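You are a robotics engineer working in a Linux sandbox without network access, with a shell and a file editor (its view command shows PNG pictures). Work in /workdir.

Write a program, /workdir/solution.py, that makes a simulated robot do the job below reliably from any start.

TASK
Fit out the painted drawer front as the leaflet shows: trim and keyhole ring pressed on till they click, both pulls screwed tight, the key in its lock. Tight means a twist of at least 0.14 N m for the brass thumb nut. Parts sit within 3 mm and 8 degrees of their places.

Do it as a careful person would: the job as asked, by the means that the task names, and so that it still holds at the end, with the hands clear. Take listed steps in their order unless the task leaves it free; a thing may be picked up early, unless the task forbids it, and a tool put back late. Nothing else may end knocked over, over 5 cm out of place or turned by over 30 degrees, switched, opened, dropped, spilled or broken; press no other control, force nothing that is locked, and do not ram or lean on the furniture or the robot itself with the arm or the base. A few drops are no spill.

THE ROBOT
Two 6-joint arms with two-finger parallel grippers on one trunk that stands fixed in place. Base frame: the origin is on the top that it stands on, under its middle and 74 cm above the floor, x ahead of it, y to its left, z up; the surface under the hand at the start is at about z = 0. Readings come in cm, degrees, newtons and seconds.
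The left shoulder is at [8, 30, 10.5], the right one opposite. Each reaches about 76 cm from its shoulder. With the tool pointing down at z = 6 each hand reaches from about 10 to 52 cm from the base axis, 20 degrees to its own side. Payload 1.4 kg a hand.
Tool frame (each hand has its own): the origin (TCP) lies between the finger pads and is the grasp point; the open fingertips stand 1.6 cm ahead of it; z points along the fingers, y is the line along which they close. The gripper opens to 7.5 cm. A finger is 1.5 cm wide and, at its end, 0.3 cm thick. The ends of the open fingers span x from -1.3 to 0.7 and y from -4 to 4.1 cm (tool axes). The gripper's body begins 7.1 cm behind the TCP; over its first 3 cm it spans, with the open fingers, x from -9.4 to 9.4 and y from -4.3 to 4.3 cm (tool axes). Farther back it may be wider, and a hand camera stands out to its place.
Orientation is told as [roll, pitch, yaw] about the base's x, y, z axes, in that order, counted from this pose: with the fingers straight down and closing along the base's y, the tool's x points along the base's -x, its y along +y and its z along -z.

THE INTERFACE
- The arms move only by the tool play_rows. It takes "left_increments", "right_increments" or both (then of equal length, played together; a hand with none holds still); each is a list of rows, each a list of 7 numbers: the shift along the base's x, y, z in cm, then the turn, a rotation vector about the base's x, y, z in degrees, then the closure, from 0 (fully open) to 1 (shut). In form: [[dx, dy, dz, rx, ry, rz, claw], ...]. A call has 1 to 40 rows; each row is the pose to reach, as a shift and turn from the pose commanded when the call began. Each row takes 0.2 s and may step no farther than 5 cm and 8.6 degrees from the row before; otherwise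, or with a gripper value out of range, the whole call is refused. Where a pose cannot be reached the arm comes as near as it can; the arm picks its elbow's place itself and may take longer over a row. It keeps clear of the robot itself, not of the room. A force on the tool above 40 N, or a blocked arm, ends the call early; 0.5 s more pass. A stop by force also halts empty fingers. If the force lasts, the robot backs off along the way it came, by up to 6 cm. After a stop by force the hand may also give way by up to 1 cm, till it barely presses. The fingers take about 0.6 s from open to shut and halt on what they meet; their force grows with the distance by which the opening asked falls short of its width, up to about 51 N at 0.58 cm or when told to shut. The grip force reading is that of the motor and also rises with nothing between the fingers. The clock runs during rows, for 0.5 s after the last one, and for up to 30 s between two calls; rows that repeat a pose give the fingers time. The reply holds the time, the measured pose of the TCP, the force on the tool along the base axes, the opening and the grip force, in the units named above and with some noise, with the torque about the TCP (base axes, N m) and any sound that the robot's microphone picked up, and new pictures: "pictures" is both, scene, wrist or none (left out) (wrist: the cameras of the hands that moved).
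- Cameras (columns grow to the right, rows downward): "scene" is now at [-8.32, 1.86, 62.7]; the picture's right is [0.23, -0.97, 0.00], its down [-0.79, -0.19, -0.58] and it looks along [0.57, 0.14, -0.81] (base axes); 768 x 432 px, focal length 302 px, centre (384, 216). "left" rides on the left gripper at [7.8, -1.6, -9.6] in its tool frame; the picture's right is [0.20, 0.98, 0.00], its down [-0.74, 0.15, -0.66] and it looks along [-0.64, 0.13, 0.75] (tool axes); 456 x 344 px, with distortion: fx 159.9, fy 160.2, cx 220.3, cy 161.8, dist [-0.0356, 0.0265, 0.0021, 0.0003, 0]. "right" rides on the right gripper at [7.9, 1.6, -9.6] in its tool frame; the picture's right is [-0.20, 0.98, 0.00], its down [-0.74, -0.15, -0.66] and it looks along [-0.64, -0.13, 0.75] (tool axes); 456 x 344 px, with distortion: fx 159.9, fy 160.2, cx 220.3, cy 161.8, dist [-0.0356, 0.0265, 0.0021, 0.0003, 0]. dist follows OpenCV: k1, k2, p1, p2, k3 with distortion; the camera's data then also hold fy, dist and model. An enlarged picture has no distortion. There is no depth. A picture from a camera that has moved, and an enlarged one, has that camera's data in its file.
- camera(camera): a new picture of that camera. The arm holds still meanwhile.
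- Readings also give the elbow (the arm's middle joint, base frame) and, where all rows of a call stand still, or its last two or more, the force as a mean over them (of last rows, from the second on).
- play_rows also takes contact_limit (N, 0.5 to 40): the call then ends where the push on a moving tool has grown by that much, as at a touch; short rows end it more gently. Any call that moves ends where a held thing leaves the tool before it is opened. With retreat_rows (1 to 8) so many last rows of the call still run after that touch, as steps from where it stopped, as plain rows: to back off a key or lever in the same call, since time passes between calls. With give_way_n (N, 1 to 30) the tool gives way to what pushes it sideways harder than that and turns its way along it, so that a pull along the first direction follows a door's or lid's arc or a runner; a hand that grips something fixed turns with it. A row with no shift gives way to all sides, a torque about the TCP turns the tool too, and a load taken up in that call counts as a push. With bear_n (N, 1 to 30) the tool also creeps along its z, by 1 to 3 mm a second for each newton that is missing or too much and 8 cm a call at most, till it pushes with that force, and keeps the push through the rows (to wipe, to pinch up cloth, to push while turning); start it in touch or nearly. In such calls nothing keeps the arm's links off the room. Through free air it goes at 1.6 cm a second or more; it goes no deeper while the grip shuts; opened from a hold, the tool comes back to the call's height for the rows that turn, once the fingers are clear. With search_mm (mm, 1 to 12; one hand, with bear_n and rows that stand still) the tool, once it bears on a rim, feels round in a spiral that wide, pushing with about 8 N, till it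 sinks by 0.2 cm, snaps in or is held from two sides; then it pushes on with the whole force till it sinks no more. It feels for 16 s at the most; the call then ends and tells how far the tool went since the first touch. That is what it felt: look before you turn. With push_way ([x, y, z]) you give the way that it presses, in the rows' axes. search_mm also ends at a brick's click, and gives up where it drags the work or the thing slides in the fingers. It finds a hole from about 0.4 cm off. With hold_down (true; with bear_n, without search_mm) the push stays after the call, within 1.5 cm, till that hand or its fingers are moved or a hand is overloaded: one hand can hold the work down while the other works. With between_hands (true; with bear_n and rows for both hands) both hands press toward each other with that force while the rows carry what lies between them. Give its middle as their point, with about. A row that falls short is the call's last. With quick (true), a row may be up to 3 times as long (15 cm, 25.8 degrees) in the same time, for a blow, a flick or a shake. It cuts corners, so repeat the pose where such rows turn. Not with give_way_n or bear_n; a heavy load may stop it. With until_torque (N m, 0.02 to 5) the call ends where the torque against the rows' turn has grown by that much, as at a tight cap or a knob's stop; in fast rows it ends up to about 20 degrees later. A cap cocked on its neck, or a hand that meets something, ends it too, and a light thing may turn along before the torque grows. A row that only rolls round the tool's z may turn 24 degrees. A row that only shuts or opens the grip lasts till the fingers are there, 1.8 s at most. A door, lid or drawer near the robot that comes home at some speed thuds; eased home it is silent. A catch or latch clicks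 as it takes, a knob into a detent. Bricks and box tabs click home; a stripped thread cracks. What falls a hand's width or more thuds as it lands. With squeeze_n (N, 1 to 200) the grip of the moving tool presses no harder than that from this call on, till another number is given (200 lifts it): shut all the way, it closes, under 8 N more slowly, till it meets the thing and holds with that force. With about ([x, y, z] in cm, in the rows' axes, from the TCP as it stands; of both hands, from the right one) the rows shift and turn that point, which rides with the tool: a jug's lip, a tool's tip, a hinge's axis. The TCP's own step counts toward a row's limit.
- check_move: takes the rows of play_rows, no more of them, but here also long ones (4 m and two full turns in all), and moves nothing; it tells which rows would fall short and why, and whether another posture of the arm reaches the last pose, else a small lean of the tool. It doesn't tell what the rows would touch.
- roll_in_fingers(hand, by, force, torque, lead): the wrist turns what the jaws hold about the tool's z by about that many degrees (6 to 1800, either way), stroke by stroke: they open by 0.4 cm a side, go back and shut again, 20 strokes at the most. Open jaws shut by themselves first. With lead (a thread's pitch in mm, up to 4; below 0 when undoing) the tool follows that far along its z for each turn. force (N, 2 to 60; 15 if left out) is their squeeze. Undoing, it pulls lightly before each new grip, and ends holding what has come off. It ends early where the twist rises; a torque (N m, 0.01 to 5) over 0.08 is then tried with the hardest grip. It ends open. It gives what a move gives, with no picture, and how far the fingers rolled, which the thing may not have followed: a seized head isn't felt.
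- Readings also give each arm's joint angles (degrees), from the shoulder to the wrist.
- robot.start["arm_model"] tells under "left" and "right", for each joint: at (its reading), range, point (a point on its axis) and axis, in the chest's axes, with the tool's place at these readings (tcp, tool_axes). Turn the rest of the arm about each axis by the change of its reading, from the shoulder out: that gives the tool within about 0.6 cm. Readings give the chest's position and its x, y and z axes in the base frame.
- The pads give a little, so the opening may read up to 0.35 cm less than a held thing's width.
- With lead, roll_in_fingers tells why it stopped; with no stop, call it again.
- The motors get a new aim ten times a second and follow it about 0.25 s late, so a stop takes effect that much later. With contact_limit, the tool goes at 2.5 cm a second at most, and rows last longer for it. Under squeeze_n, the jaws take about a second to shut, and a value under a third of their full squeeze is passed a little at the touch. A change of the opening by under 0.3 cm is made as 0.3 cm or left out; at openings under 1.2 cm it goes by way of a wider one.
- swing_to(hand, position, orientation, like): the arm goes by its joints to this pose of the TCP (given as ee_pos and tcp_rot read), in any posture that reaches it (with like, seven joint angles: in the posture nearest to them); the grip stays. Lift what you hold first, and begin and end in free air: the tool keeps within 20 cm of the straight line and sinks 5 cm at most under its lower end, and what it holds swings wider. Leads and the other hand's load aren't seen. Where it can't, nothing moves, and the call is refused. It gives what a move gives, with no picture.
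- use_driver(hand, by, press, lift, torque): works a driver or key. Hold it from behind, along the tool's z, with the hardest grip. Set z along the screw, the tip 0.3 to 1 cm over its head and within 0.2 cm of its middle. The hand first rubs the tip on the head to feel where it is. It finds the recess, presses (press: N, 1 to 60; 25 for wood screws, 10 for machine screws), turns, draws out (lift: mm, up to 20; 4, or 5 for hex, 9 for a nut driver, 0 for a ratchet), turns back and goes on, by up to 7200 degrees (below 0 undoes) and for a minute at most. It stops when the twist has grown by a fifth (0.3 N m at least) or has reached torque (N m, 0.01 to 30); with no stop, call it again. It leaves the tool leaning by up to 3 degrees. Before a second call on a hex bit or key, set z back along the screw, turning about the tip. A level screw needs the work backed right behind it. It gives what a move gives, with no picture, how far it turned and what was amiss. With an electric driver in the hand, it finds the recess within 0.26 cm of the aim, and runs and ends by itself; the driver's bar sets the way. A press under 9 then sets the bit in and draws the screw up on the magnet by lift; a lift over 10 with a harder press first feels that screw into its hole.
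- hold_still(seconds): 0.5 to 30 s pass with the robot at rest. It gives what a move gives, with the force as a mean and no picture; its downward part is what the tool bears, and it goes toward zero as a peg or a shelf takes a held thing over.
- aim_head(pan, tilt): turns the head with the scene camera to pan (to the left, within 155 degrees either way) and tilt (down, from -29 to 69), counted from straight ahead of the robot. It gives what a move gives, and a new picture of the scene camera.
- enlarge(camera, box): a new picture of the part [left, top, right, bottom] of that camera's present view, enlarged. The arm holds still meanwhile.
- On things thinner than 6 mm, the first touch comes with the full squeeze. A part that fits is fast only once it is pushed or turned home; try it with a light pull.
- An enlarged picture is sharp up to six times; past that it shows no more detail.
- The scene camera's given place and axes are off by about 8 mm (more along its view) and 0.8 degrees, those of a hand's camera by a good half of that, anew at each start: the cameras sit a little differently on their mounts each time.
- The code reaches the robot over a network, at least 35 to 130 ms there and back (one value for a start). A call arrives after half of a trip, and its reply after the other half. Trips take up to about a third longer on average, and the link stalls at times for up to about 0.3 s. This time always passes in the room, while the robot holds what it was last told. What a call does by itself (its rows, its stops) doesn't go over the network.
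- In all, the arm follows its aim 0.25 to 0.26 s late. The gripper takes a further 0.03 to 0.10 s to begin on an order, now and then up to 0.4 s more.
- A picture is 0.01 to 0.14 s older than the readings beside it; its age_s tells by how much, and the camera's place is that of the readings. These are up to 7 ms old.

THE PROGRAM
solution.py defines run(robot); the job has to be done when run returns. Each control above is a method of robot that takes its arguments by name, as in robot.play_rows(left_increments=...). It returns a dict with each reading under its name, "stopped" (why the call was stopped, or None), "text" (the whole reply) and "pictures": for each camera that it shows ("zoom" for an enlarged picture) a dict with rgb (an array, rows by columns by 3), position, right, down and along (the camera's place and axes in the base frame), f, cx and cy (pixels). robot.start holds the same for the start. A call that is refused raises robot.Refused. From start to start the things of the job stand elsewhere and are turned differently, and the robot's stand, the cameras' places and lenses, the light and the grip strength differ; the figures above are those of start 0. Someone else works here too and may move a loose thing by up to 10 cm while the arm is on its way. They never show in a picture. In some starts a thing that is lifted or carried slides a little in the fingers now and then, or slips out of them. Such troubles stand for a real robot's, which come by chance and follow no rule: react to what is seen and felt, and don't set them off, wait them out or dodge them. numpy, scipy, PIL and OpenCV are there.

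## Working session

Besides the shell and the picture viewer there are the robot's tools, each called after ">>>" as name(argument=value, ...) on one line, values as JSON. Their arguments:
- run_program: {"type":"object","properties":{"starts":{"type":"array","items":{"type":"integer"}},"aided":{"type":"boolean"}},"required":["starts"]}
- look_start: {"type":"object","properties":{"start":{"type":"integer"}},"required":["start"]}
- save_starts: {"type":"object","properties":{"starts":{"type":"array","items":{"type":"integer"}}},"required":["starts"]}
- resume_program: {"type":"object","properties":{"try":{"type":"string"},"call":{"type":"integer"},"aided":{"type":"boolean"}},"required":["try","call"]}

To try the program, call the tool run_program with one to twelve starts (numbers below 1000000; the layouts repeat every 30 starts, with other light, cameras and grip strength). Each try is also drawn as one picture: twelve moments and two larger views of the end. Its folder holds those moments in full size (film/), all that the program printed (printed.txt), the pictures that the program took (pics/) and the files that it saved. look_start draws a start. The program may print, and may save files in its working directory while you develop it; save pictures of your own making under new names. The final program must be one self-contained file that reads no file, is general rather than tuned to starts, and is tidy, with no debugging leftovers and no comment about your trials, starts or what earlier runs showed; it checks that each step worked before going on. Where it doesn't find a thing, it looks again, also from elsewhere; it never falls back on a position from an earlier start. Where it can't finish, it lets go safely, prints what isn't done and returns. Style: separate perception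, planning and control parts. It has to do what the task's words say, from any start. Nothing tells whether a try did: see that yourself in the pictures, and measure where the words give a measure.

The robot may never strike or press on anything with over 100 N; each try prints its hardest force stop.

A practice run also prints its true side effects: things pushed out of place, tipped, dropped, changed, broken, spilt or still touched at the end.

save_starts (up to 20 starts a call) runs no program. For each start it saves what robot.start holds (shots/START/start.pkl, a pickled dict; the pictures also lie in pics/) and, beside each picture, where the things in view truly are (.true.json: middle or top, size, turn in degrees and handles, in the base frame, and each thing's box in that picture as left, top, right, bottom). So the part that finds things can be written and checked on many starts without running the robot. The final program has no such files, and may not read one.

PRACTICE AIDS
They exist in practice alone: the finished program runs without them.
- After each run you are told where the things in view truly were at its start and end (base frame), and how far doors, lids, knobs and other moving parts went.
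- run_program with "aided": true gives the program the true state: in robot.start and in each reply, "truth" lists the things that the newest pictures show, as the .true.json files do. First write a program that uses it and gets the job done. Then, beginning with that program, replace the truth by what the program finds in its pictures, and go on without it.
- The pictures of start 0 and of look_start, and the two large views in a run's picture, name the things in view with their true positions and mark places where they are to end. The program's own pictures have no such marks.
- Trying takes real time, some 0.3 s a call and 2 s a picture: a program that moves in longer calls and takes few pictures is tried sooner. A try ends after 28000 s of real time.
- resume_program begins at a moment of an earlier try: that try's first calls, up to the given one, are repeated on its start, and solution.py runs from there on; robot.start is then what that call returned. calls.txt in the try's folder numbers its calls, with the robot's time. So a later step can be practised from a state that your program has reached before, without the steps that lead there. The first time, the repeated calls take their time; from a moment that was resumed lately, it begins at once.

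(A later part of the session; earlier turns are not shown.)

```bash
cd /workdir && cat src/p60*.py
```

```text
# ======================================================================================
# Planning: clearance, routes and grasps
# ======================================================================================

def finger_samples():
    """Points on the faces of the finger on the +y side, with the jaws shut."""
    sections = np.array([FINGER_TIP, FINGER_WAIST, FINGER_ROOT])
    sections[0, :, 2] = FINGERTIP
    sections = np.vstack([np.linspace(sections[0], sections[1], 8), np.linspace(sections[1], sections[2], 4)[1:]])
    return np.vstack([np.linspace(section[:2], section[2:], 5).reshape(-1, 3) for section in sections])


def housing_samples():
    """Points on the gripper's carriages, its motors and its camera."""
    def grid(*ranges):
        return np.array(list(itertools.product(*(np.linspace(*r) for r in ranges))))
    motors = np.vstack([at_height(circle(3.2, (-4.4, 0), 8), z) for z in (-11, -15, -19)])
    return np.vstack([grid((-8, 0.7, 5), (-5.5, 5.5, 7), (-7, -7, 1)), grid((2, 9.4, 5), (-3, 3, 4), (-11, -8.2, 2)), motors])


FINGER_SAMPLES, HOUSING_SAMPLES = finger_samples(), housing_samples()
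PAD, CAMERA_PLACE = np.array([-0.05, 0, FINGERTIP - 0.4]), np.array([7.9, 0, -9.0])


def both_fingers(gap):
    finger = FINGER_SAMPLES + [0, gap / 2, 0]
    return np.vstack([finger, finger * [1, -1, 1]])


def tool_axes(yaw, lean=0.0):
    """The fingers turned about z from straight down, and leaning about the line along which they close."""
    return rotation(yaw * Z_AXIS) @ rotation(lean * Y_AXIS) @ FINGERS_DOWN


def distance_to_segment(points, start, end):
    run = end - start
    share = np.clip(((points - start) * run).sum(axis=-1) / (run * run).sum(axis=-1), 0, 1)
    return np.linalg.norm(points - start - share[..., None] * run, axis=-1)


def shortfall(room, wanted, scale):
    return np.clip((wanted - room) / scale, 0, 1)


class Workspace:
    """Where one arm can hold its gripper, given the rest of the robot and the things on the table.

    The rest of the robot is a list of limbs (start, end, radius); caution is the price of each centimetre nearer to it.
    `shunned` lists (pose, price) pairs: poses much like these cost that much more.
    """
    HOVER, AMPLE_ROOM = 3.0, 7.0

    def __init__(self, errors, others, shunned, relief, clutter, caution):
        self.errors, self.linkage, self.others, self.shunned = errors, errors.linkage, others, shunned
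        self.relief, self.clutter, self.caution = relief, clutter, caution

    def room_to_robot(self, poses, angles):
        points = carry_points(poses, np.vstack([HOUSING_SAMPLES[::2], both_fingers(4)[::40]]))
        shoulders, elbows = (joint[..., None, :] for joint in self.linkage.upper_arms(angles))
        limbs = [(shoulders, elbows, LIMB_RADIUS), self.linkage.limbs(self.linkage.rest)[0], *self.others]
        return np.min([distance_to_segment(points, start, end).min(axis=-1) - radius for start, end, radius in limbs], axis=0)

    def costs(self, poses, gap):
        """How ill each pose suits the tool with that opening; infinite where it can't be taken."""
        costs = np.full(len(poses), np.inf)
        upright = np.flatnonzero(poses[:, 2, 2] < -0.53)
        angles = self.errors.angles_for(poses[upright])
        above = self.errors.angles_for(raised(poses[upright], self.HOVER))
        slack = np.minimum(self.linkage.slack(angles), self.linkage.slack(above) + 2)
        reachable = np.flatnonzero(slack > 0)
        for some in np.array_split(reachable, len(reachable) // 500 + 1):
            costs[upright[some]] = self.prices(poses[upright[some]], angles[some], gap) + shortfall(slack[some], 6, 6)
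        return costs

    def prices(self, poses, angles, gap):
        fingers, housing = carry_points(poses, both_fingers(gap)), carry_points(poses, HOUSING_SAMPLES)
        finger_room, housing_room = self.relief.clearance(fingers), self.relief.clearance(housing, 1.05)
        robot_room = self.room_to_robot(poses, angles)
        lean = np.degrees(np.arccos(np.clip(-poses[:, 2, 2], -1, 1)))
        camera_elevation = np.degrees(np.arcsin(poses[:, 2, :3] @ unit(CAMERA_PLACE - PAD)))
        prices = (15 * shortfall(finger_room, 0.1, 0.1) + 30 * shortfall(finger_room, 0, 0.6)
                  + 3 * shortfall(self.relief.clearance(fingers, 0.15), 0.1, 0.1)
                  + shortfall(self.relief.clearance(fingers, 0.45), 0.1, 0.3)
                  + 10 * shortfall(housing_room, 1.2, 0.8) + 10 * shortfall(robot_room, 2.5, 2)
                  + self.caution * np.maximum(self.AMPLE_ROOM - robot_room, 0)
                  + 8 * shortfall(self.clutter.clearance(housing, 1.05), 1.5, 3) + 8 * shortfall(camera_elevation, 22, 15)
                  + (lean / 20) ** 2 + 20 * np.abs(poses[:, 2, 1]) + 0.3 * (angles[:, 5] / 100) ** 2)
        for pose, price in self.shunned:
            apart = housing[:, ::9] - apply(pose, HOUSING_SAMPLES[::9])
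            alike = np.linalg.norm(apart * [1, 1, np.isinf(price)], axis=2).mean(axis=1) < 4
            prices[alike & (np.isfinite(price) | (robot_room < self.AMPLE_ROOM))] += price
        return np.where((housing_room > 0) & (robot_room > 0), prices, np.inf)

    def vantage(self, places, aim, yaws):
        """The cost and the pose of the best way to have one of the places at the point `aim` of the tool's frame."""
        axes = [tool_axes(yaw, lean) for yaw in yaws for lean in range(-40, 41, 10)]
        poses = np.array([make_pose(turn, place - turn @ aim) for place in places for turn in axes])
        costs = self.costs(poses, OPEN_GAP) + np.repeat(0.1 * np.arange(len(places)), len(axes))
        return costs.min(), poses[costs.argmin()]

    def stroke(self, tool, centre):
        """The first pose and the angle of the longest clockwise turn that the tool can make about an upright axis."""
        poses = np.array([turned_about(tool, centre, -turn) for turn in range(0, 720, 6)])
        angles = self.errors.angles_for(poses)
        free = (self.linkage.slack(angles) > 0) & (self.room_to_robot(poses, angles) > 2)
        longest = max(np.split(poses, np.flatnonzero(~free)), key=len)
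        return longest[min(1, len(longest) - 1)], 6 * max(len(longest) - 2, 0)

    def lifted(self, angles, level):
        """The angles with the tool raised to the level, leaning outward as far as its reach demands."""
        pose = self.errors.true_pose(angles)
        if pose[2, 3] >= level:
            return angles
        hinge = self.linkage.chain(angles)[2][1]
        poses = np.array([nudged(pose, np.r_[0, 0, level - pose[2, 3], -lean * hinge]) for lean in range(0, 45, 3)])
        options = self.errors.angles_for(poses)
        slack = self.linkage.slack(options)
        if slack.max() < -2:
            return angles - [0, 1.2 * (level - pose[2, 3]), 0, 0, 0, 0]
        return options[np.argmax(np.minimum(slack, 0))]

    def route(self, start, goal, load):
        """Sets of angles that lead up, across and down to the goal; the load is points that ride with the tool."""
        options = []
        for level in (-2, 2, 4, 6, 8, 10, 13, 16, 20):
            nodes = [self.lifted(start, level), self.lifted(goal, level)]
            poses = np.array([self.errors.true_pose(angles) for angles in np.linspace(*nodes, 24)])
            points = carry_points(poses, np.vstack([HOUSING_SAMPLES, load]))
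            rooms = self.clutter.clearance(points, 1.05)
            wanted = min(1.5, rooms[0], rooms[-1])
            options.append((max(0, 1.5 - self.relief.clearance(points, 1.5).min()) + 0.3 * (wanted - min(wanted, rooms.min())), nodes))
            if options[-1][0] == 0:
                break
        return min(options, key=lambda option: option[0])[1] + [goal]


@dataclass
class Move:
    """One carry: a hand takes a part that lies at the source, with the grasp, and brings it to the goal."""
    side: str
    source: np.ndarray
    grasp: np.ndarray    # the tool's pose in the part's frame
    aside: float         # the open fingers come down this far off it, to keep clear of what is beside the part
    width: float         # none for a drag with the shut fingers
    goal: np.ndarray
    seat: np.ndarray     # None where the goal is only a stop for a new grasp
    cost: float

    def tool(self):
        return self.source @ self.grasp @ flat_pose(0, self.aside, 0)

    def resembles(self, other):
        step = step_between(self.tool(), other.tool())
        return self.side == other.side and np.linalg.norm(step[:3]) < 1.2 and np.linalg.norm(step[3:]) < 17


def grasps_of(kind):
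    """The tool's poses in the part's frame, the part's width between the fingers in each, and what each costs."""
    leans = np.arange(-172.5, 181, 7.5) if any(kind.stops) else np.arange(-45, 46, 7.5)
    grasps = []
    for point, yaws, width, cost in kind.pinches:
        for yaw, lean in itertools.product(yaws, leans):
            axes = tool_axes(yaw, lean)
            pose = make_pose(axes, point - axes @ PAD)
            if abs(lean) <= 45:
                pose = raised(pose, max(0, kind.floor - apply(pose, FINGER_SAMPLES)[:, 2].min()))
            hiding = 8 * shortfall(np.degrees(np.arccos(unit(apply(pose, CAMERA_PLACE))[2])), kind.sight, 10)
            grasps += [(pose @ flat_pose(0, 0, bite), width, cost + price + hiding) for bite, price in kind.bites]
    return map(np.array, zip(*grasps))


def roll_of(pose):
    """How far a moulding is turned about its length."""
    return np.degrees(np.arctan2(-pose[2, 0], pose[2, 2]))


def rolled(pose, angle):
    axes, middle = rotation(angle * Y_AXIS), 0.67 * Z_AXIS
    return pose @ make_pose(axes, middle - axes @ middle)


def toppled(kind, pose):
    """How a part comes to rest that is let go in this pose: it falls flat if it leans only a little."""
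    if kind in MOULDINGS:
        fall = (45 - roll_of(pose)) % 90 - 45
        flat = shifted(rolled(pose, fall), 0.9 * np.radians(fall) * np.cross(pose[:3, 1], Z_AXIS))
    elif abs(pose[2, 2]) > np.cos(np.radians(kind.rights + 1)):
        flat = make_pose(turn_onto(pose[:3, 2], np.sign(pose[2, 2]) * Z_AXIS) @ pose[:3, :3], pose[:3, 3])
    else:
        return pose
    lowest = [apply(either, kind.shape.points)[:, 2].min() for either in (pose, flat)]
    return raised(flat, lowest[0] - lowest[1] - 0.1)


def pinched(grip, grasp):
    """The part's pose in the tool's frame, once the closing fingers have centred it and squared it up."""
    squared = make_pose(turn_onto(grip[:3, :3] @ grasp[:3, 1], Y_AXIS), PAD) @ shifted(grip, -PAD)
    return shifted(squared, -Y_AXIS * (squared @ grasp)[1, 3])


class MovePlanner:
    """Plans how a part gets to a seat: in one carry or, where no grasp suits both ends, by way of stops."""
    STOP_COST, DIRECT_ENOUGH = 7.0, 9.0
    TIPPING = 56    # let go at this tilt about its length, a moulding falls onto its next face

    def __init__(self, kind, seats, spaces):
        self.kind, self.spaces, self.relief = kind, spaces, next(iter(spaces.values())).relief
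        self.grasps, self.widths, self.grasp_costs = grasps_of(kind)
        self.seats = [seat for seat in seats for _ in range(kind.symmetry)]
        self.goals = np.vstack([turns_of(seat, kind.symmetry) for seat in seats])
        self.seating = self.table(raised(self.goals, kind.drop), kind.release)
        if kind.fixing == "screw":
            self.seating += np.where(self.grasps[:, 2, 2] < -0.999, 0, np.inf)
            for table, space in zip(self.seating, spaces.values()):
                spans = np.array([space.stroke(seat @ make_pose(FINGERS_DOWN, 2 * Z_AXIS), seat[:3, 3])[1] for seat in seats])
                table += np.repeat(np.where(spans > 90, 1000 / (spans + 1) - 4, np.inf), kind.symmetry)[:, None]
        unavoidable = (self.seating + self.grasp_costs).min(axis=(0, 2)).reshape(len(seats), -1).min(axis=1)
        self.seating -= np.repeat(np.nan_to_num(unavoidable, posinf=0), kind.symmetry)[:, None]

    def table(self, poses, play, aside=0.0):
        """The cost for each arm of holding the part in each of the poses with each grasp."""
        costs = np.empty((len(self.spaces), len(poses), len(self.grasps)))
        for width in np.unique(self.widths):
            some = self.widths == width
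            tools = (poses[:, None] @ self.grasps[some] @ flat_pose(0, aside, 0)).reshape(-1, 4, 4)
            for table, space in zip(costs, self.spaces.values()):
                table[:, some] = space.costs(tools, width + play).reshape(len(poses), -1)
        return costs

    def taking(self, pose, aside=0.0):
        return self.table(turns_of(pose, self.kind.spins), self.kind.play, aside) + self.grasp_costs + 3 * bool(aside)

    def spots(self):
        """Free places in easy reach of the one arm, of the other and of both."""
        spaces = list(self.spaces.values())
        spots = self.relief.flat_spots(min(self.kind.shape.radius, 2) + 1.8)
        spots = spots[spaces[0].clutter.height(spots, 6.0) == TABLE_LEVEL] if len(spots) else spots
        reaches = np.array([np.linalg.norm(spots[:, :2] - space.linkage.points[0, :2], axis=1) for space in spaces])
        chosen = []
        for misfit in (*np.abs(reaches - 33), *[reaches.max(axis=0) + np.maximum(36 - reaches.min(axis=0), 0)] * 2):
            apart = [spot for spot in spots[np.argsort(misfit)] if all(np.linalg.norm(spot - other) > 7 for other in chosen)]
            chosen += apart[:1]
        return chosen

    def lying(self, spot, yaw, tilt):
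        axes, shape = rotation(yaw * Z_AXIS) @ rotation(tilt * Y_AXIS), self.kind.shape
        middle = axes @ (shape.low + shape.high) / 2
        return make_pose(axes, spot - [middle[0], middle[1], (shape.points @ axes[2]).min() - 0.1])

    def ways_to_stop(self):
        """Poses in which the part may come to rest, each with the poses in which to let it go."""
        kind, yaws = self.kind, range(0, 360, 30)
        for spot, tilt in itertools.product(self.spots(), kind.stops):
            if tilt % 180 == 0 and kind.spins > 1:
                tilts = tilt + np.arange(-kind.rights, kind.rights + 1, 7.5)
                yield self.lying(spot, 0, tilt), np.array([self.lying(spot, *turn) for turn in itertools.product(yaws, tilts)])
            else:
                for pose in (self.lying(spot, yaw, tilt) for yaw in yaws):
                    if np.ptp(self.relief.height(apply(pose, kind.shape.skin), 0.6)) < 0.05:
                        yield pose, turns_of(pose, min(kind.symmetry, 2))

    def stopping(self):
        """Poses in which to let go on the way, and for each arm and grasp the cost of that and of all that follows."""
        stops = list(self.ways_to_stop())
        if not stops:
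            return self.goals[:0], self.seating[:, :0]
        taking = np.array([self.taking(rest).min(axis=1) for rest, _ in stops])
        releases = np.vstack([poses for _, poses in stops])
        stop_of = np.repeat(np.arange(len(stops)), [len(poses) for _, poses in stops])
        topples = np.radians([abs(tilt_of(pose) - tilt_of(rest)) for rest, poses in stops for pose in poses])
        leaving = self.table(releases, self.kind.release) + self.STOP_COST + topples[:, None]
        onward = self.seating.min(axis=1)
        for _ in range(3):
            costs = leaving + (taking + onward).min(axis=(1, 2))[stop_of, None]
            onward = np.minimum(onward, costs.min(axis=1))
        return releases, costs

    def detours(self, pose, others):
        """For each goal, how much longer the ways of this part and of the others of its kind then become."""
        ways = np.linalg.norm(np.array([pose, *others])[:, None, :3, 3] - self.goals[::self.kind.symmetry, :3, 3], axis=2)
        rests = [np.delete(ways[1:], seat, axis=1) for seat in range(ways.shape[1])]
        totals = ways[0] + [rest[linear_sum_assignment(rest)].sum() for rest in rests]
        return np.repeat(totals - totals.min(), self.kind.symmetry)

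    def best(self, pose, others, hands):
        """The first carry of the best way from this pose.

        `others` are the poses of the other loose parts of the kind; `hands` tells by side where the tools are now.
        """
        spun, asides = turns_of(pose, self.kind.spins), [0.0]
        taking = self.taking(pose)
        if taking.min() > self.DIRECT_ENOUGH / 3:
            asides += [s * (self.kind.play / 2 - 0.22) for s in SIGNS]
            taking = np.hstack([taking, *(self.taking(pose, aside) for aside in asides[1:])])
        sources = np.tile(spun, (len(asides), 1, 1))
        for costs, side in zip(taking, self.spaces):
            changes = sources[:, None] @ self.grasps - hands[side]
            ways = np.linalg.norm(changes[..., :2, 3], axis=2)
            costs += 0.25 * np.linalg.norm(changes[..., :3, :3], axis=(2, 3)) + 0.02 * ways + 0.4 * np.minimum(ways, 2.5)
        swing = np.linalg.norm((self.goals - pose)[:, :3, 1], axis=1) * max(self.kind.shape.radius - 5, 0)
        goals, leaving = self.goals, self.seating + (0.5 * swing + 0.08 * self.detours(pose, others))[:, None]
        if (taking.min(axis=1) + leaving.min(axis=1)).min() > self.DIRECT_ENOUGH:
            goals, leaving = np.vstack([goals, self.stopping[0]]), np.hstack([leaving, self.stopping[1]])
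        totals = taking.min(axis=1) + leaving.min(axis=1)
        arm, grasp = np.unravel_index(totals.argmin(), totals.shape)
        source, goal = taking[arm, :, grasp].argmin(), leaving[arm, :, grasp].argmin()
        return Move(list(self.spaces)[arm], sources[source], self.grasps[grasp], asides[source // len(spun)], self.widths[grasp],
                    goals[goal], self.seats[goal] if goal < len(self.seats) else None, totals.min())

    def is_blocked(self, move):
        """Whether the fingers would come down on something else than their places beside the part."""
        return np.isinf(move.cost) or self.relief.clearance(apply(move.tool(), both_fingers(move.width + self.kind.play))) < -0.35

    def drag(self, pose):
        """The best way to draw a part to where it is easier to take, with the shut fingers on its leading end; or none."""
        skin = apply(pose, self.kind.shape.skin)
        ways = [way for length in (4, 9, 14) for way in at_height(circle(length, count=24), 0)
                if np.ptp(self.relief.height(skin + np.linspace(0.1, 1, 15)[:, None, None] * way)) < 0.1]
        if not ways:
            return None
        way = min(ways, key=lambda way: self.taking(shifted(pose, way)).min() + 0.1 * np.linalg.norm(way))
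        end = max(apply(pose, [pinch[0] for pinch in self.kind.pinches]), key=way.dot)
        top = np.r_[end[:2], skin[np.linalg.norm(skin - end, axis=1) < 2, 2].max()]
        turns = itertools.starmap(tool_axes, itertools.product(range(0, 360, 15), range(-30, 31, 10)))
        tools = np.array([make_pose(axes, top - FINGERTIP * axes[:, 2]) for axes in turns])
        costs = np.array([space.costs(tools, 0) + space.costs(shifted(tools, way), 0) for space in self.spaces.values()])
        arm, tool = np.unravel_index(costs.argmin(), costs.shape)
        return Move(list(self.spaces)[arm], pose, inverse(pose) @ tools[tool], 0, 0, shifted(pose, way), None, costs.min())

    def beds(self, roll, count):
        """Some poses in which a moulding lies so rolled on level ground, with room to fall over."""
        spots, clutter = self.relief.flat_spots(1.2), next(iter(self.spaces.values())).clutter
        strip = np.array(list(itertools.product((-1.2, 1.2), np.linspace(-1, 1, 41) * self.kind.shape.high[1], [0])))
        beds = []
        for yaw in range(0, 360, 30):
            covered = spots[:, None] + strip @ rotation(-yaw * Z_AXIS)
            level = (self.relief.height(covered, 0.6) == spots[:, 2:]) & (self.relief.height(covered) == spots[:, 2:])
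            free = level & (clutter.height(covered, 1.05) == TABLE_LEVEL) & within(covered, rectangle(17, 45, (5, 0)))
            beds += [(spot, yaw) for spot in spots[free.all(axis=1)]]
        return [self.lying(*bed, roll) for bed in beds[::len(beds) // count + 1]]

    def roll_over(self, pose):
        """The best way to turn a fallen moulding a quarter turn toward its base: it is set down on an edge, past its balance."""
        roll = 90 * round(roll_of(pose) / 90)
        tips = np.multiply(SIGNS if abs(roll) == 180 else [-np.sign(roll)], self.TIPPING)
        goals = np.array([raised(bed, -0.35) for tip in tips for bed in self.beds(roll + tip, 120)] or [raised(pose, 100)])
        swing = np.linalg.norm((goals - pose)[:, :3, 1], axis=1) * (self.kind.shape.radius - 3)
        leaving = self.table(rolled(goals, -roll), self.kind.release) + 0.5 * swing[:, None]
        totals = self.taking(rolled(pose, -roll)) + leaving
        arm, goal, grasp = np.unravel_index(totals.argmin(), totals.shape)
        return Move(list(self.spaces)[arm], pose, rolled(np.eye(4), -roll) @ self.grasps[grasp], 0, self.widths[grasp],
                    goals[goal], None, totals.min())
```

```bash
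cd /workdir && cat src/p80*.py
```

```text
# ======================================================================================
# Control: taking, placing and fastening parts, watched by the hand's camera
# ======================================================================================

class Hand:
    """One arm as it looks at parts, takes them and leaves them."""

    def __init__(self, arm, bench, others):
        self.arm, self.bench, self.others = arm, bench, others
        self.parked = self.calibrated = False
        self.barred = []          # the poses from which the robot's own care has kept the tool
        self.unlucky = []         # those in which it has had a setback with the present part
        self.blind_looks = 0      # how many looks in a row haven't made out the kit
        self.held = None          # the part in the fingers
        self.grip = None          # its pose in the tool's frame
        self.first_grip = None    # the same, when it was taken or had last slid
        self.width = None
        self.refuge = None        # where it can be put down again
        self.committed = False    # whether it may be fast on the board, so that it must not be lifted

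    def space(self, without=(), caution=0.0):
        shunned = [(pose, np.inf) for pose in self.barred] + [(pose, 3.0) for pose in self.unlucky]
        return Workspace(self.arm.errors, self.others, shunned, self.bench.relief(without), self.bench.clutter, caution)

    def is_kept_from(self, move):
        """Whether the robot's own care would keep the hand from either end of the carry."""
        tools = np.array([move.tool(), move.goal @ move.grasp])
        rooms = self.space().room_to_robot(tools, self.arm.errors.angles_for(tools))
        barred = [tool for tool in tools[rooms < Workspace.AMPLE_ROOM] if self.arm.is_kept_from(tool, move.width + 1.4)]
        self.barred += barred
        return bool(barred)

    def held_pose(self):
        return self.arm.pose() @ self.grip

    def tool_for(self, pose, height=0.0):
        """Where the tool is when the part that it holds is that high above the pose."""
        return raised(pose, height) @ inverse(self.grip)

    # ---- moving about

    def travel(self, angles):
        if np.isnan(angles).any():
            raise Setback("a place is out of reach")
        load = both_fingers(max(self.arm.opening, self.arm.gap()))
        if self.held:
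            load = np.vstack([load, apply(self.grip, self.held.kind.shape.skin)])
        self.parked = False
        self.arm.swing(self.space().route(self.arm.angles(), angles, load))

    def hover(self, tool, height=0.0):
        self.travel(self.space().lifted(self.arm.errors.angles_for(tool), tool[2, 3] + height))

    def park(self):
        if not self.parked:
            self.travel(PARKED)
            self.parked = True

    # ---- looking

    def look(self, points=None):
        """Takes a wide picture and a close one of the points, and finds the tool's pose by them."""
        views = [self.arm.view()]
        if points is not None:
            distances = np.linalg.norm((points - self.arm.pose()[:3, 3])[:, :2], axis=1)
            views.append(self.arm.view(points[distances < max(7, distances.min() + 3)]))
        carried = [(self.held.kind.shape, self.held_pose())] if self.held else []
        located = self.arm.locate(views, self.bench.scenery(), [*carried, self.arm.gripper()])
        self.blind_looks = 0 if located else self.blind_looks + 1
        return views

    def calibrate(self):
        """Finds where the camera sits, with the fingers over the bright board."""
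        side = np.sign(self.arm.linkage.points[0, 1])
        for x, y in ((3, 14), (3, 6), (0, 18)):
            self.arm.opening = OPEN_GAP
            self.hover(self.space().vantage(np.array([(x, side * y, 0)]), (0, 0, 9), (0, 20, -20))[1])
            self.calibrated = self.arm.calibrate(self.bench.scenery()) or self.calibrated
            self.look()
            if self.calibrated and not self.blind_looks:
                return
        raise Setback(f"the {self.arm.side} hand's camera doesn't make out the fingers and the board")

    def search(self, doubted=()):
        survey(self.bench, self.arm.detailed_view(), [self.arm.gripper()], doubted)

    def measure(self, part):
        """The part as a close picture shows it, and the finder for that picture."""
        view = self.look(part.outline())[-1]
        finder = Finder(view, self.bench.scenery([part]), self.bench.relief([part]), [self.arm.gripper()])
        seen = finder.refitted(part)
        seen.pose = nearest_turn(seen.pose, part.kind.symmetry, part.pose)
        return seen, finder

    def examine(self, part):
        """The loose part as it looks from close by; if it isn't as expected, it is sought round about."""
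        seen, finder = self.measure(part)
        too_long, faint = part.kind is LONG_MOULDING, part.kind in (RING, NUT) and is_astray(part.kind, seen.pose)
        if faint and not seen.is_sure():
            seen = finder.tumbled(part)
        likely = seen.quality > 0.55 and (too_long or self.bench.seats_under(seen)) or seen.quality > 0.45 and faint
        if seen.is_sure() or likely or seen.quality > 0.35 and in_holder(part.kind, seen.pose):
            part.pose, part.quality = seen.pose, seen.quality
            return part
        known, found = list(self.bench.parts), []
        if not too_long:
            survey(self.bench, finder.view, [self.arm.gripper()], [part])
            found = [other for other in self.bench.loose(part.kind) if other not in known]
            if all(other.quality < 0.5 for other in found):
                self.search(found)
                found = [other for other in self.bench.loose(part.kind) if other not in known]
        best = max(found, key=lambda other: other.quality, default=part)
        if not found or best.quality < 0.5 - 0.07 * self.bench.doubts(best):
            self.bench.refute(best)
            raise Setback(f"the {part.kind.name} isn't where it was seen")
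        return best

    def examine_end(self, part):
        """Looks at an end of a long moulding, as its middle doesn't tell where it lies lengthwise."""
        cost, tool = self.space().vantage(apply(part.pose, at_height(mirrored(19), 1)), (0, 0, 7), range(-90, 91, 30))
        if np.isfinite(cost):
            self.arm.opening = OPEN_GAP
            self.hover(tool)
            self.examine(part)

    def watch(self, goal=None):
        """Measures anew where the tool is and how the part sits in it; tells whether the pictures show that clearly."""
        if not self.grips():
            raise Setback(f"the {self.held.kind.name} has left the fingers")
        shape = self.held.kind.shape
        views = self.look(np.vstack([apply(pose, shape.skin) for pose in (self.held_pose(), goal) if pose is not None]))
        best = steady = self.fit_grip(views, self.first_grip, 0.3, 1)
        for looseness, tries, needless in ((1, 5, 0.8), (2.5, 10, 0.45)):
            slid = self.fit_grip(views, self.grip, looseness, tries) if best.match < needless else best
            best = slid if slid.outdoes(best) else best
        if best.match > 0.45:
            self.grip = inverse(self.arm.pose()) @ best.pose
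            self.first_grip = self.first_grip if best is steady else self.grip
        return best.match > 0.45

    def fit_grip(self, views, grip, looseness, tries):
        tool = self.arm.pose()
        slides = spread(np.array([0.3, 0.1, 0.3]), np.array([1.5, 5, 1.5]), tool[:3, :3], tool[:3, :3] @ (PAD - grip[:3, 3]))
        width = (0.15 + 0.35 * looseness) * views[-1].scale(apply(tool, PAD))
        return fit_shape(views, self.held.kind.shape, tool @ grip, looseness ** 2 * slides, width,
                         [(self.bench.scenery(), np.eye(4))], [self.arm.gripper()], enough=0.75, tries=tries)

    # ---- taking and leaving

    def grips(self):
        return max(0.6 * self.width, self.width - 0.42) < self.arm.gap() < self.width + 0.25

    def take(self, part, move):
        arm = self.arm
        part.pose, arm.opening = move.source, move.width + part.kind.play
        arm.glide(raised(move.tool(), 1.8))
        seen, _ = self.measure(part)
        if seen.quality < (SURE_QUALITY if self.blind_looks else LEAST_QUALITY):
            raise Setback(f"the {part.kind.name} has moved")
        if seen.quality > 0.8 * part.quality:
            part.pose = move.source = seen.pose
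        if np.linalg.norm(arm.step_to(move.tool())[:2]) > 0.3:
            arm.glide(raised(move.tool(), 1.8))
        self.width, is_thin = move.width, np.ptp(part.outline()[:, 2]) < 0.8
        if not arm.close_round(raised(move.tool(), -0.3 * is_thin)) or not self.grips():
            self.bench.refute(part)
            raise Setback(f"the fingers have missed the {part.kind.name}")
        self.bench.forget(part)
        self.held, self.committed, arm.link.clicked = part, False, False
        self.refuge = shifted(part.pose, BESIDE_HOLDER * in_holder(part.kind, part.pose))
        self.grip = self.first_grip = pinched(inverse(arm.pose()) @ part.pose, move.grasp)
        arm.rise(3.5)
        self.watch()

    def drag(self, part, move):
        """Draws the shut fingers along on the part, which is then to be looked for anew."""
        self.arm.opening = 0
        self.arm.glide(raised(move.tool(), 1.8))
        self.look(part.outline())
        self.arm.glide(raised(move.tool(), 0.3), 0.3, 0.15)
        self.bench.forget(part)
        self.arm.press(12)
        self.arm.follow(np.linspace(move.tool(), move.goal @ move.grasp, 20))
        self.arm.relieve()
        self.arm.rise(3.5)

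    def let_go(self, pose):
        """Opens the fingers; the part is then taken to lie loose in this pose."""
        self.arm.relieve()
        self.arm.set_gap(self.width + self.held.kind.release)
        self.held.pose, self.held.quality = pose, 1.0
        self.bench.parts.append(self.held)
        self.held = None

    def put_down(self, goal):
        self.hover(self.tool_for(goal), 3)
        self.watch(goal)
        self.arm.glide(self.tool_for(goal, 0.5), 0.3, 0.2)
        self.arm.shift(self.arm.step_to(self.tool_for(goal)), 0.1)
        self.let_go(toppled(self.held.kind, goal))
        across = self.arm.pose()[:3, 1]
        self.arm.shift(np.r_[3.5 * unit(Z_AXIS - across[2] * across), 0, 0, 0], 0.4, free=True)

    def back_off(self):
        """Frees the hand after a setback. What it holds goes back where it came from, unless it may be fast on the board."""
        self.arm.relieve()
        refuge, self.refuge = self.refuge, None
        gripping = self.held and self.arm.gap() > 0.4 * self.width
        if gripping and refuge is not None and not self.committed:
            self.arm.rise(2.5)
            self.width = self.arm.gap()
            self.put_down(refuge)
            return
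        if self.held and (gripping or self.committed):
            self.let_go(self.held_pose())
        else:
            self.held = None
            self.arm.set_gap(min(self.arm.gap() + 1, OPEN_GAP))
        self.arm.rise(np.clip(9 - self.arm.pose()[2, 3], 0, 4))


class Fitter:
    """Puts a part on its pegs, studs or barrel, presses it home if it needs that, and checks that it sits there."""
    FIRST_PRESS = {"click": 31, "insert": 16, "lay": 0}
    LATER_PRESS = 34
    AIMS = [aim for radius in (0.09, -0.17) for aim in np.vstack([np.zeros((2, 3)), at_height(circle(radius, count=4), 0)])]

    def __init__(self, hand, part, move):
        self.hand, self.arm, self.part, self.kind = hand, hand.arm, part, part.kind
        self.move, self.goal = move, move.goal

    def offsets(self):
        return self.kind.hole_offsets(self.hand.held_pose(), self.goal)

    def align(self, aim=np.zeros(3)):
        """Holds the part's holes just above their pegs, studs or barrel, or that far aside."""
        for tolerance in (0.07, 0.07, 0.08, 0.09, 0.1, 0.12, 0.14, 0.2):
            self.arm.alight(self.hand.tool_for(shifted(self.goal, aim), self.kind.entry + 0.35))
            clear = self.hand.watch(self.goal) or tolerance > 0.1
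            if clear and not self.hand.blind_looks and np.linalg.norm((self.offsets() - aim)[:, :2], axis=1).max() < tolerance:
                return
        raise Setback(f"the {self.kind.name} can't be lined up with its place")

    def sink(self, depth):
        """Lowers the part straight down, to that depth below where it first meets its pegs, studs or barrel."""
        self.hand.committed = True
        self.arm.rise(self.kind.entry - depth - self.offsets()[:, 2].mean(), 0.08, free=False)

    def lift_off(self):
        self.arm.relieve()
        self.hand.committed = False
        self.arm.rise(max(self.kind.entry + 0.8 - self.offsets()[:, 2].min(), 0))

    def engaged(self):
        if self.arm.link.clicked:
            return True
        self.hand.watch(self.goal)
        aside, height = np.linalg.norm(self.offsets()[:, :2], axis=1).max(), self.offsets()[:, 2].max()
        return aside < 0.55 and height < self.kind.entry - min(0.6, self.kind.entry / 2)

    def heed_touch(self):
        """A part that bears on a rim but seems to be above it is farther from the camera than it was thought to be."""
        hand, excess = self.hand, self.offsets()[:, 2].min() - self.kind.entry
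        if excess > 0.05:
            ray = hand.held_pose()[:3, 3] - (self.arm.pose() @ self.arm.mount)[:3, 3]
            hand.grip = hand.first_grip = inverse(self.arm.pose()) @ shifted(hand.held_pose(), -excess * ray / ray[2])

    def engage(self):
        """Brings the part's holes onto their pegs, studs or barrel."""
        for aim in self.AIMS[:None if self.kind in (RING, KEY) else 4]:
            self.align(aim)
            self.sink(0.6)
            self.arm.wriggle(0.6)
            if self.engaged():
                return
            self.heed_touch()
            self.lift_off()
        raise Setback(f"the {self.kind.name} doesn't go on")

    def put_on(self):
        hand, arm, kind = self.hand, self.arm, self.kind
        hand.hover(hand.tool_for(self.goal), kind.entry + 2)
        hand.watch(self.goal)
        self.engage()
        if kind.fixing != "click":
            arm.rise(min(0, kind.drop - self.offsets()[:, 2].mean() - arm.strain()[2]), 0.1, free=False)
        arm.press(self.FIRST_PRESS[kind.fixing])
        hand.let_go(self.goal)
        arm.rise(3.5)

    def take_over(self):
        """Goes on with a part that has been left on its pegs, studs or barrel."""
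        self.part.pose = self.move.source
        self.goal = nearest_turn(self.goal, self.kind.symmetry, self.part.pose)
        if self.kind is KEY:
            self.press_again()

    def press_again(self):
        """Presses on the part's top with the fingertips or, where that is narrow, takes hold of it to press."""
        arm, width, tool = self.arm, self.move.width, self.part.pose @ self.move.grasp
        if self.kind.fixing == "click":
            arm.opening = 0.58 * width
            arm.glide(raised(tool, self.part.outline()[:, 2].max() + 0.5 - apply(tool, FINGER_SAMPLES)[:, 2].min()), 0.3, 0.12)
        else:
            arm.glide(raised(tool, 1.8))
            self.hand.width = width
            if not arm.close_round(tool) or not self.hand.grips():
                self.hand.bench.refute(self.part)
                raise Setback(f"the fingers have missed the {self.kind.name}")
        arm.press(self.LATER_PRESS)
        arm.relieve()
        if self.kind.fixing != "click":
            arm.set_gap(width + self.kind.release)
        arm.rise(3)

    def finish(self):
        for presses_left in (2, 1, 0):
            seen, _ = self.hand.measure(self.part)
            on_seat = seen.quality > 0.45 and self.kind.is_on(seen.pose, self.goal)
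            if self.arm.link.clicked and (on_seat or not seen.is_sure()):
                return
            if seen.quality > LEAST_QUALITY:
                self.part.pose = seen.pose
            if not on_seat:
                break
            down = self.kind.hole_offsets(seen.pose, self.goal)[:, 2].mean() < 0.25
            if down and (self.kind.fixing != "click" or not presses_left):
                return
            if presses_left:
                self.press_again()
        raise Setback(f"the {self.kind.name} doesn't sit in its place")


class NutTurner(Fitter):
    """Screws a nut onto a stud, stroke by stroke, and tightens it."""
    RETURN_GAP, SQUEEZE = 3.4, 0.3
    FIRM, TIGHT = 0.08, 0.19

    def __init__(self, hand, part, move):
        super().__init__(hand, part, move)
        self.centre = self.goal[:3, 3]
        self.start, self.span = hand.space().stroke(self.tool_at(NUT.entry), self.centre)
        self.idle = 0.05    # what the joints' friction reads as while the nut runs freely

    def tool_at(self, height, axes=FINGERS_DOWN):
        """The tool round a nut that is that high above its seat, clear of the plate's boss."""
        return make_pose(axes, self.centre + Z_AXIS * (max(height + 0.3, 0.45) + 0.4) - axes @ PAD)

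    def tool_round_nut(self):
        return self.tool_at(self.part.pose[2, 3] - self.centre[2], self.start[:3, :3])

    def arc(self, tool, first, last, stride):
        """The tool's poses from one clockwise turn about the stud to another."""
        turns = np.linspace(first, last, int(np.ceil(abs(last - first) / stride)) + 1)[:38]
        return [turned_about(tool, self.centre, -turn) for turn in turns]

    def go_back(self):
        """Opens the fingers and brings them to the start of the stroke."""
        turn = (yaw_of(self.start) - yaw_of(self.arm.pose()) + 40) % 360 - 40
        self.arm.set_gap(self.RETURN_GAP)
        self.arm.roll(self.arc(self.tool_round_nut(), turn, 0, 24), self.RETURN_GAP, quick=True, free=True)

    def put_on(self):
        """Turns the nut on the stud's end under a light push. One that has taken its thread can't stray aside."""
        hand, arm = self.hand, self.arm
        for _ in range(3):
            tool, span = hand.space().stroke(hand.tool_for(self.goal, NUT.entry), self.centre)
            self.goal = raised(tool @ hand.grip, -NUT.entry)
            hand.hover(tool, 2)
            hand.watch(self.goal)
            self.align()
            self.sink(0.55)
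            arm.follow(self.arc(arm.pose(), 0, span, 8))
            self.idle = np.clip(arm.twist(), 0.02, 0.13)
            if not hand.watch(self.goal) or hand.blind_looks or np.linalg.norm(self.offsets()[0, :2]) < 0.35:
                hand.let_go(raised(self.move.seat, NUT.drop))
                self.go_back()
                return
            self.lift_off()
        raise Setback("the thumb nut doesn't take its thread")

    def take_over(self):
        self.arm.opening = self.RETURN_GAP
        self.hand.hover(self.tool_round_nut(), 3)
        self.height()
        self.arm.glide(raised(self.tool_round_nut(), 1.8))
        if not self.arm.descend(self.tool_round_nut()):
            raise Setback("the fingers have come down on the thumb nut")

    def height(self):
        """How high the nut still stands above its seat."""
        views = self.hand.look(self.part.outline())
        fit = fit_shape(views, NUT.shape, self.part.pose, spread(np.array([0.03, 0.03, 0.2]), 0.3), 14,
                        [(self.hand.bench.scenery([self.part]), np.eye(4))], [self.arm.gripper()], enough=0.6, tries=4)
        if fit.match < 0.35 or self.hand.blind_looks > 1:
            raise Setback("the thumb nut isn't seen on its stud")
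        height = fit.pose[2, 3] - self.centre[2]
        self.part.pose = raised(self.move.seat, height)
        return height

    def run_down(self):
        """Makes quick strokes with a light grip until the nut is nearly down or sinks no more."""
        heights = [self.height()]
        while np.mean(heights[-2:]) > 0.14 and (len(heights) < 4 or heights[-4] - heights[-1] > 0.05):
            self.arm.roll(self.arc(self.tool_round_nut(), 0, self.span, 18), self.move.width - self.SQUEEZE, quick=True)
            self.go_back()
            heights.append(self.height())

    def tighten(self):
        """Makes a stroke with the full grip and a light push, a little at a time; tells whether the nut has become tight."""
        tool = self.tool_round_nut()
        self.arm.roll([tool], self.RETURN_GAP, free=True)
        self.arm.set_gap(0)
        self.arm.rise(-0.3, free=False)
        turn, twists = 0, [0]
        while turn < self.span and sum(twist > self.FIRM for twist in twists) < 10:
            stride = min(8 if twists[-1] > self.FIRM else 16, self.span - turn)
            self.arm.follow(self.arc(tool, turn, turn + stride, 8))
            turn += stride
            twists.append(self.arm.twist() - self.idle)
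            if min(twists[-2:]) > self.TIGHT or twists[-1] > self.TIGHT + 0.08:
                return True
        return False

    def finish(self):
        self.run_down()
        strokes_when_down = 0
        for _ in range(24):
            if self.tighten():
                break
            self.go_back()
            strokes_when_down += self.height() < 0.06
            if strokes_when_down * self.span > 900:
                print("A thumb nut slips in the fingers before it is felt to be tight.")
                break
        self.arm.relieve()
        self.arm.set_gap(self.RETURN_GAP)
        self.arm.rise(3.5)
        if self.height() > 0.15:
            raise Setback("the thumb nut has stuck on its way down")
```

```bash
cd /workdir && cat src/p90*.py && cat dev/plan_test.py
```

```text
# ======================================================================================
# The job
# ======================================================================================

class Job:
    ATTEMPTS = 20
    SEARCH_PLACES = [np.array([x, s * y, SHEET_LEVEL]) for ring in
                     (((17, 41), (2, 42), (-12, 36), (15, 28)), ((21, 12), (0, 12), (-13, 12))) for s in SIGNS for x, y in ring]

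    def __init__(self, robot):
        link = Link(robot)
        self.head, self.bench = Head(link), Bench()
        link.base = inverse(self.head.find_kit())
        left, right = Arm(link, "left"), Arm(link, "right")
        mast = (*apply(link.base, [(0, 0, 0), (-3, 0, 60)]), 3.0)
        self.hands = {arm.side: Hand(arm, self.bench, [mast, *other.linkage.limbs(PARKED)])
                      for arm, other in ((left, right), (right, left))}
        self.trouble = np.zeros(3)    # where the last setback happened
        self.earlier = None           # the head's view before the present kind of part was begun, and the parts fitted by then

    def use(self, side):
        """Parks the other hand, and makes this one ready."""
        for other in self.hands.keys() - {side}:
            self.hands[other].park()
        if not self.hands[side].calibrated:
            self.hands[side].calibrate()
        return self.hands[side]

    # ---- finding parts

    def overview(self):
        """The head's view with the arms parked, and their bodies in it."""
        bodies = []
        for hand in self.hands.values():
            hand.park()
            bodies += [(limbs_shape(hand.arm.linkage.limbs(hand.arm.angles())), np.eye(4)), hand.arm.gripper()]
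        wide, enlarged = self.head.overview(self.bench.scenery(), bodies)
        self.bench.leaflet = self.bench.leaflet or moved(leaflet_pieces(), find_leaflet(wide))
        return enlarged, bodies

    def memorise_board(self):
        with setback_noted():
            self.earlier = self.overview()[0], self.bench.fitted()

    def search_from_above(self):
        view, bodies = self.overview()
        known = list(self.bench.parts)
        self.bench.clutter = survey(self.bench, view, bodies, earlier=self.earlier).clutter()
        for part in set(self.bench.parts) - set(known):
            part.quality = min(part.quality, SURE_QUALITY - 0.01)

    def search_near(self, place):
        ways = {side: hand.space().vantage(place[None], (0, 0, 12), range(-90, 91, 30)) for side, hand in self.hands.items()}
        side = min(ways, key=lambda side: ways[side][0] + self.hands[side].parked)
        if np.isfinite(ways[side][0]):
            hand = self.use(side)
            hand.arm.opening = OPEN_GAP
            hand.hover(ways[side][1])
            hand.look()
            hand.search()

    def searches(self):
        """Ways to look for a part: with the head, then with a hand, first near where one has gone missing."""
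        for _ in range(3):
            yield self.search_from_above
            for place in sorted(self.SEARCH_PLACES, key=lambda place: np.linalg.norm(place - self.trouble)):
                yield functools.partial(self.search_near, place)
            yield self.bench.expect_key

    def take_stock(self):
        """Looks round once, until all the parts are well seen, so that no hand comes down on one."""
        with setback_noted():
            self.search_from_above()
        for place in [part.middle() for part in self.bench.loose() if part.quality < 0.6] + self.SEARCH_PLACES:
            if not self.bench.knows_all(0.6):
                with setback_noted():
                    self.search_near(place)

    def find(self, kind, searches):
        """The loose part to take next: one that is in the way on the board, else the one that was seen best."""
        while not self.bench.loose(kind):
            search = next(searches, None)
            if search is None:
                raise Unfinished(f"no {kind.name} is to be found")
            search()
        return max(self.bench.loose(kind), key=lambda part: part.quality + within(part.middle(), BOARD_OUTLINE))

    # ---- fitting parts

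    def plan(self, part):
        part.pose = self.bench.relief([part]).unsunk(part.kind.shape, part.pose)
        seats = self.bench.seats_under(part) or self.bench.free_seats(part.kind)
        others = [other.pose for other in self.bench.loose(part.kind) if other is not part]
        tools = {side: hand.arm.pose() for side, hand in self.hands.items()}
        for caution in (0, 1.5, 5, 10, 20, 20, 20, 20, 20):
            spaces = {side: hand.space([part], caution) for side, hand in self.hands.items()}
            planner = MovePlanner(part.kind, seats, spaces)
            move = planner.roll_over(part.pose) if part.has_fallen_over() else planner.best(part.pose, others, tools)
            if planner.is_blocked(move):
                move = planner.drag(rolled(part.pose, -roll_of(part.pose) * part.has_fallen_over())) or move
            if np.isinf(move.cost):
                break
            if not self.use(move.side).is_kept_from(move):
                return move
        self.bench.refute(part)
        raise Setback(f"the {part.kind.name} can't be taken where it lies")

    def approach(self, part):
        """Brings a hand over the part until a close look bears out the plan; gives the part as seen, and the plan."""
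        move = self.plan(part)
        if part.kind is LONG_MOULDING:
            self.use(move.side).examine_end(part)
            move = self.plan(part)
        for looks_left in (3, 2, 1, 0):
            hand = self.use(move.side)
            hand.arm.opening = move.width + part.kind.play
            hand.hover(move.tool(), 5)
            if looks_left:
                part = hand.examine(part)
                before, move = move, self.plan(part)
                if move.resembles(before):
                    break
        return part, move

    def carry(self, part):
        """Takes the part to a seat, or to a stop on its way there; tells whether it is fitted."""
        part, move = self.approach(part)
        hand = self.hands[move.side]
        if not move.width:
            hand.drag(part, move)
            self.search_from_above()
            return False
        if move.seat is None:
            hand.take(part, move)
            hand.put_down(move.goal)
            return False
        fitter = (NutTurner if part.kind.fixing == "screw" else Fitter)(hand, part, move)
        if self.bench.seats_under(part):
            fitter.take_over()
        else:
            hand.take(part, move)
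            fitter.put_on()
        fitter.finish()
        part.pose, part.seat, hand.arm.link.clicked = fitter.goal, move.seat, False
        return True

    def recover(self):
        """Frees the hands after a setback, and looks there for any part that has gone missing."""
        for hand in self.hands.values():
            if not hand.parked:
                hand.unlucky.append(hand.arm.pose())
                self.trouble = hand.arm.pose()[:3, 3] * [1, 1, 0]
                hand.back_off()
        if not self.bench.knows_all():
            self.search_near(self.trouble)
        if not self.bench.knows_all():
            self.search_from_above()

    def fit_one(self, kind):
        searches, upset = self.searches(), False
        for hand in self.hands.values():
            hand.unlucky = []
        for _ in range(self.ATTEMPTS):
            with setback_noted():
                was_upset, upset = upset, True
                if was_upset:
                    self.recover()
                if self.carry(self.find(kind, searches)):
                    return
                upset = False
        raise Unfinished(f"a {kind.name} couldn't be fitted")

    def withdraw(self):
        for hand in [*self.hands.values()] * 3:
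            with setback_noted():
                if not hand.parked and (hand.held or hand.arm.pose()[2, 3] < 5):
                    hand.back_off()
                hand.park()

    def run(self):
        try:
            self.take_stock()
            for kind in LEAFLET_ORDER:
                if kind in METAL_PARTS:
                    self.memorise_board()
                while self.bench.free_seats(kind):
                    self.fit_one(kind)
            print("The drawer front is fitted out.")
        except Unfinished as reason:
            missing = [f"{len(self.bench.free_seats(kind))} x {kind.name}" for kind in LEAFLET_ORDER if self.bench.free_seats(kind)]
            print(f"Stopped, as {reason}. Not fitted: {', '.join(missing)}.")
        self.withdraw()


def run(robot):
    try:
        job = Job(robot)
    except Setback as reason:
        print(f"Nothing is fitted, as {reason}.")
    else:
        job.run()
import sys; sys.path.insert(0,'/workdir/dev')
from hd import *
NAMES={'long moulding':LONG_MOULDING,'short moulding':SHORT_MOULDING,'corner rosette':ROSETTE,'left carved leaf':LEAVES[0],'right carved leaf':LEAVES[1],'brass back plate':PLATE,'brass bail pull':BAIL,'brass thumb nut':NUT,'drawer key':KEY}
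def nominal():
    P=[Part(LONG_MOULDING,flat_pose(x,0,-2)) for x in (14.6,19.4)]
    for s in (1,-1):
        P+=[Part(SHORT_MOULDING,flat_pose(10.8,s*29,-2,90)),Part(ROSETTE,flat_pose(19.3,s*25,-2)),Part(ROSETTE,flat_pose(20.1,s*31.5,-2)),Part(LEAVES[s<0],flat_pose(8.15,s*38.5,-2)),
            Part(PLATE,flat_pose(-7.2,s*34.5,-1.2)),Part(BAIL,flat_pose(1.05,s*33.5,-1.55)),Part(NUT,flat_pose(15.3,s*33.5,-2)),Part(NUT,flat_pose(15.3,s*39,-2))]
    return P+[Part(RING,flat_pose(20.2,38.45,-2)),Part(KEY,KEY_IN_HOLDER)]
def lay(kind,x,y,z,yaw,tilt):
    ax=rotation(yaw*Z_AXIS)@rotation(tilt*Y_AXIS); return make_pose(ax,(x,y,z-(kind.shape.points@ax[2]).min()))
def spaces_for(kx,ky,bench,without,caution=0):
    st=pickle.load(open('/workdir/shots/0/start.pkl','rb')); base=make_pose(position=(-kx,-ky,-3.4)); chest=make_pose(position=st['chest position'])
    E={s:ArmErrors(Linkage(st['arm_model'][s],base@chest),PARKED) for s in ('left','right')}
    pole=(apply(base,(0,0,0)),apply(base,(-3,0,60)),3.)
    return {s:Workspace(E[s],[pole]+E[o].linkage.limbs(PARKED),[],bench.relief(without),bench.clutter,caution) for s,o in (('left','right'),('right','left'))}
def lean(T): return np.degrees(np.arccos(-T[2,2].clip(-1,1)))
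def whole(kx,ky,edit=None,only=None):
    b=Bench(); b.parts=nominal()
    if edit: edit(b)
    out=[]
    for kind in LEAFLET_ORDER:
        for part in b.loose(kind):
            if only and kind not in only: part.seat=part.pose=b.free_seats(kind)[0]; continue
            line=f'{kind.name[:6]}'
            for n in range(5):
                t=time.time(); sp=spaces_for(kx,ky,b,[part]); pl=MovePlanner(kind,b.free_seats(kind),sp); m=pl.best(part.pose,[p.pose for p in b.loose(kind) if p is not part],{s:x.linkage.pose(PARKED) for s,x in sp.items()})
                line+=f' {m.side[0]}{m.cost:.0f}({lean(m.tool()):.0f}>{lean(m.goal@m.grasp):.0f})'
                if not np.isfinite(m.cost): line+=' FAIL'; break
                if m.seat is not None: break
                line+=f'@{m.goal[:3,3].round(0).astype(int).tolist()}t{tilt_of(m.goal):.0f} {time.time()-t:.1f}s'
                part.pose=m.goal if tilt_of(m.goal)>80 or kind.spins==1 else flat_pose(*m.goal[:2,3],apply(m.goal,kind.shape.points)[:,2].min()-.1)
            part.seat=part.pose=m.seat if m.seat is not None else b.free_seats(kind)[0]; out.append(line)
    print(kx,ky,' | '.join(out))
if __name__=='__main__':
    for kx,ky in ((29.2,2),(29.2,22),(29.2,-18),(24.2,12),(29.2,12)): whole(kx,ky)
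```

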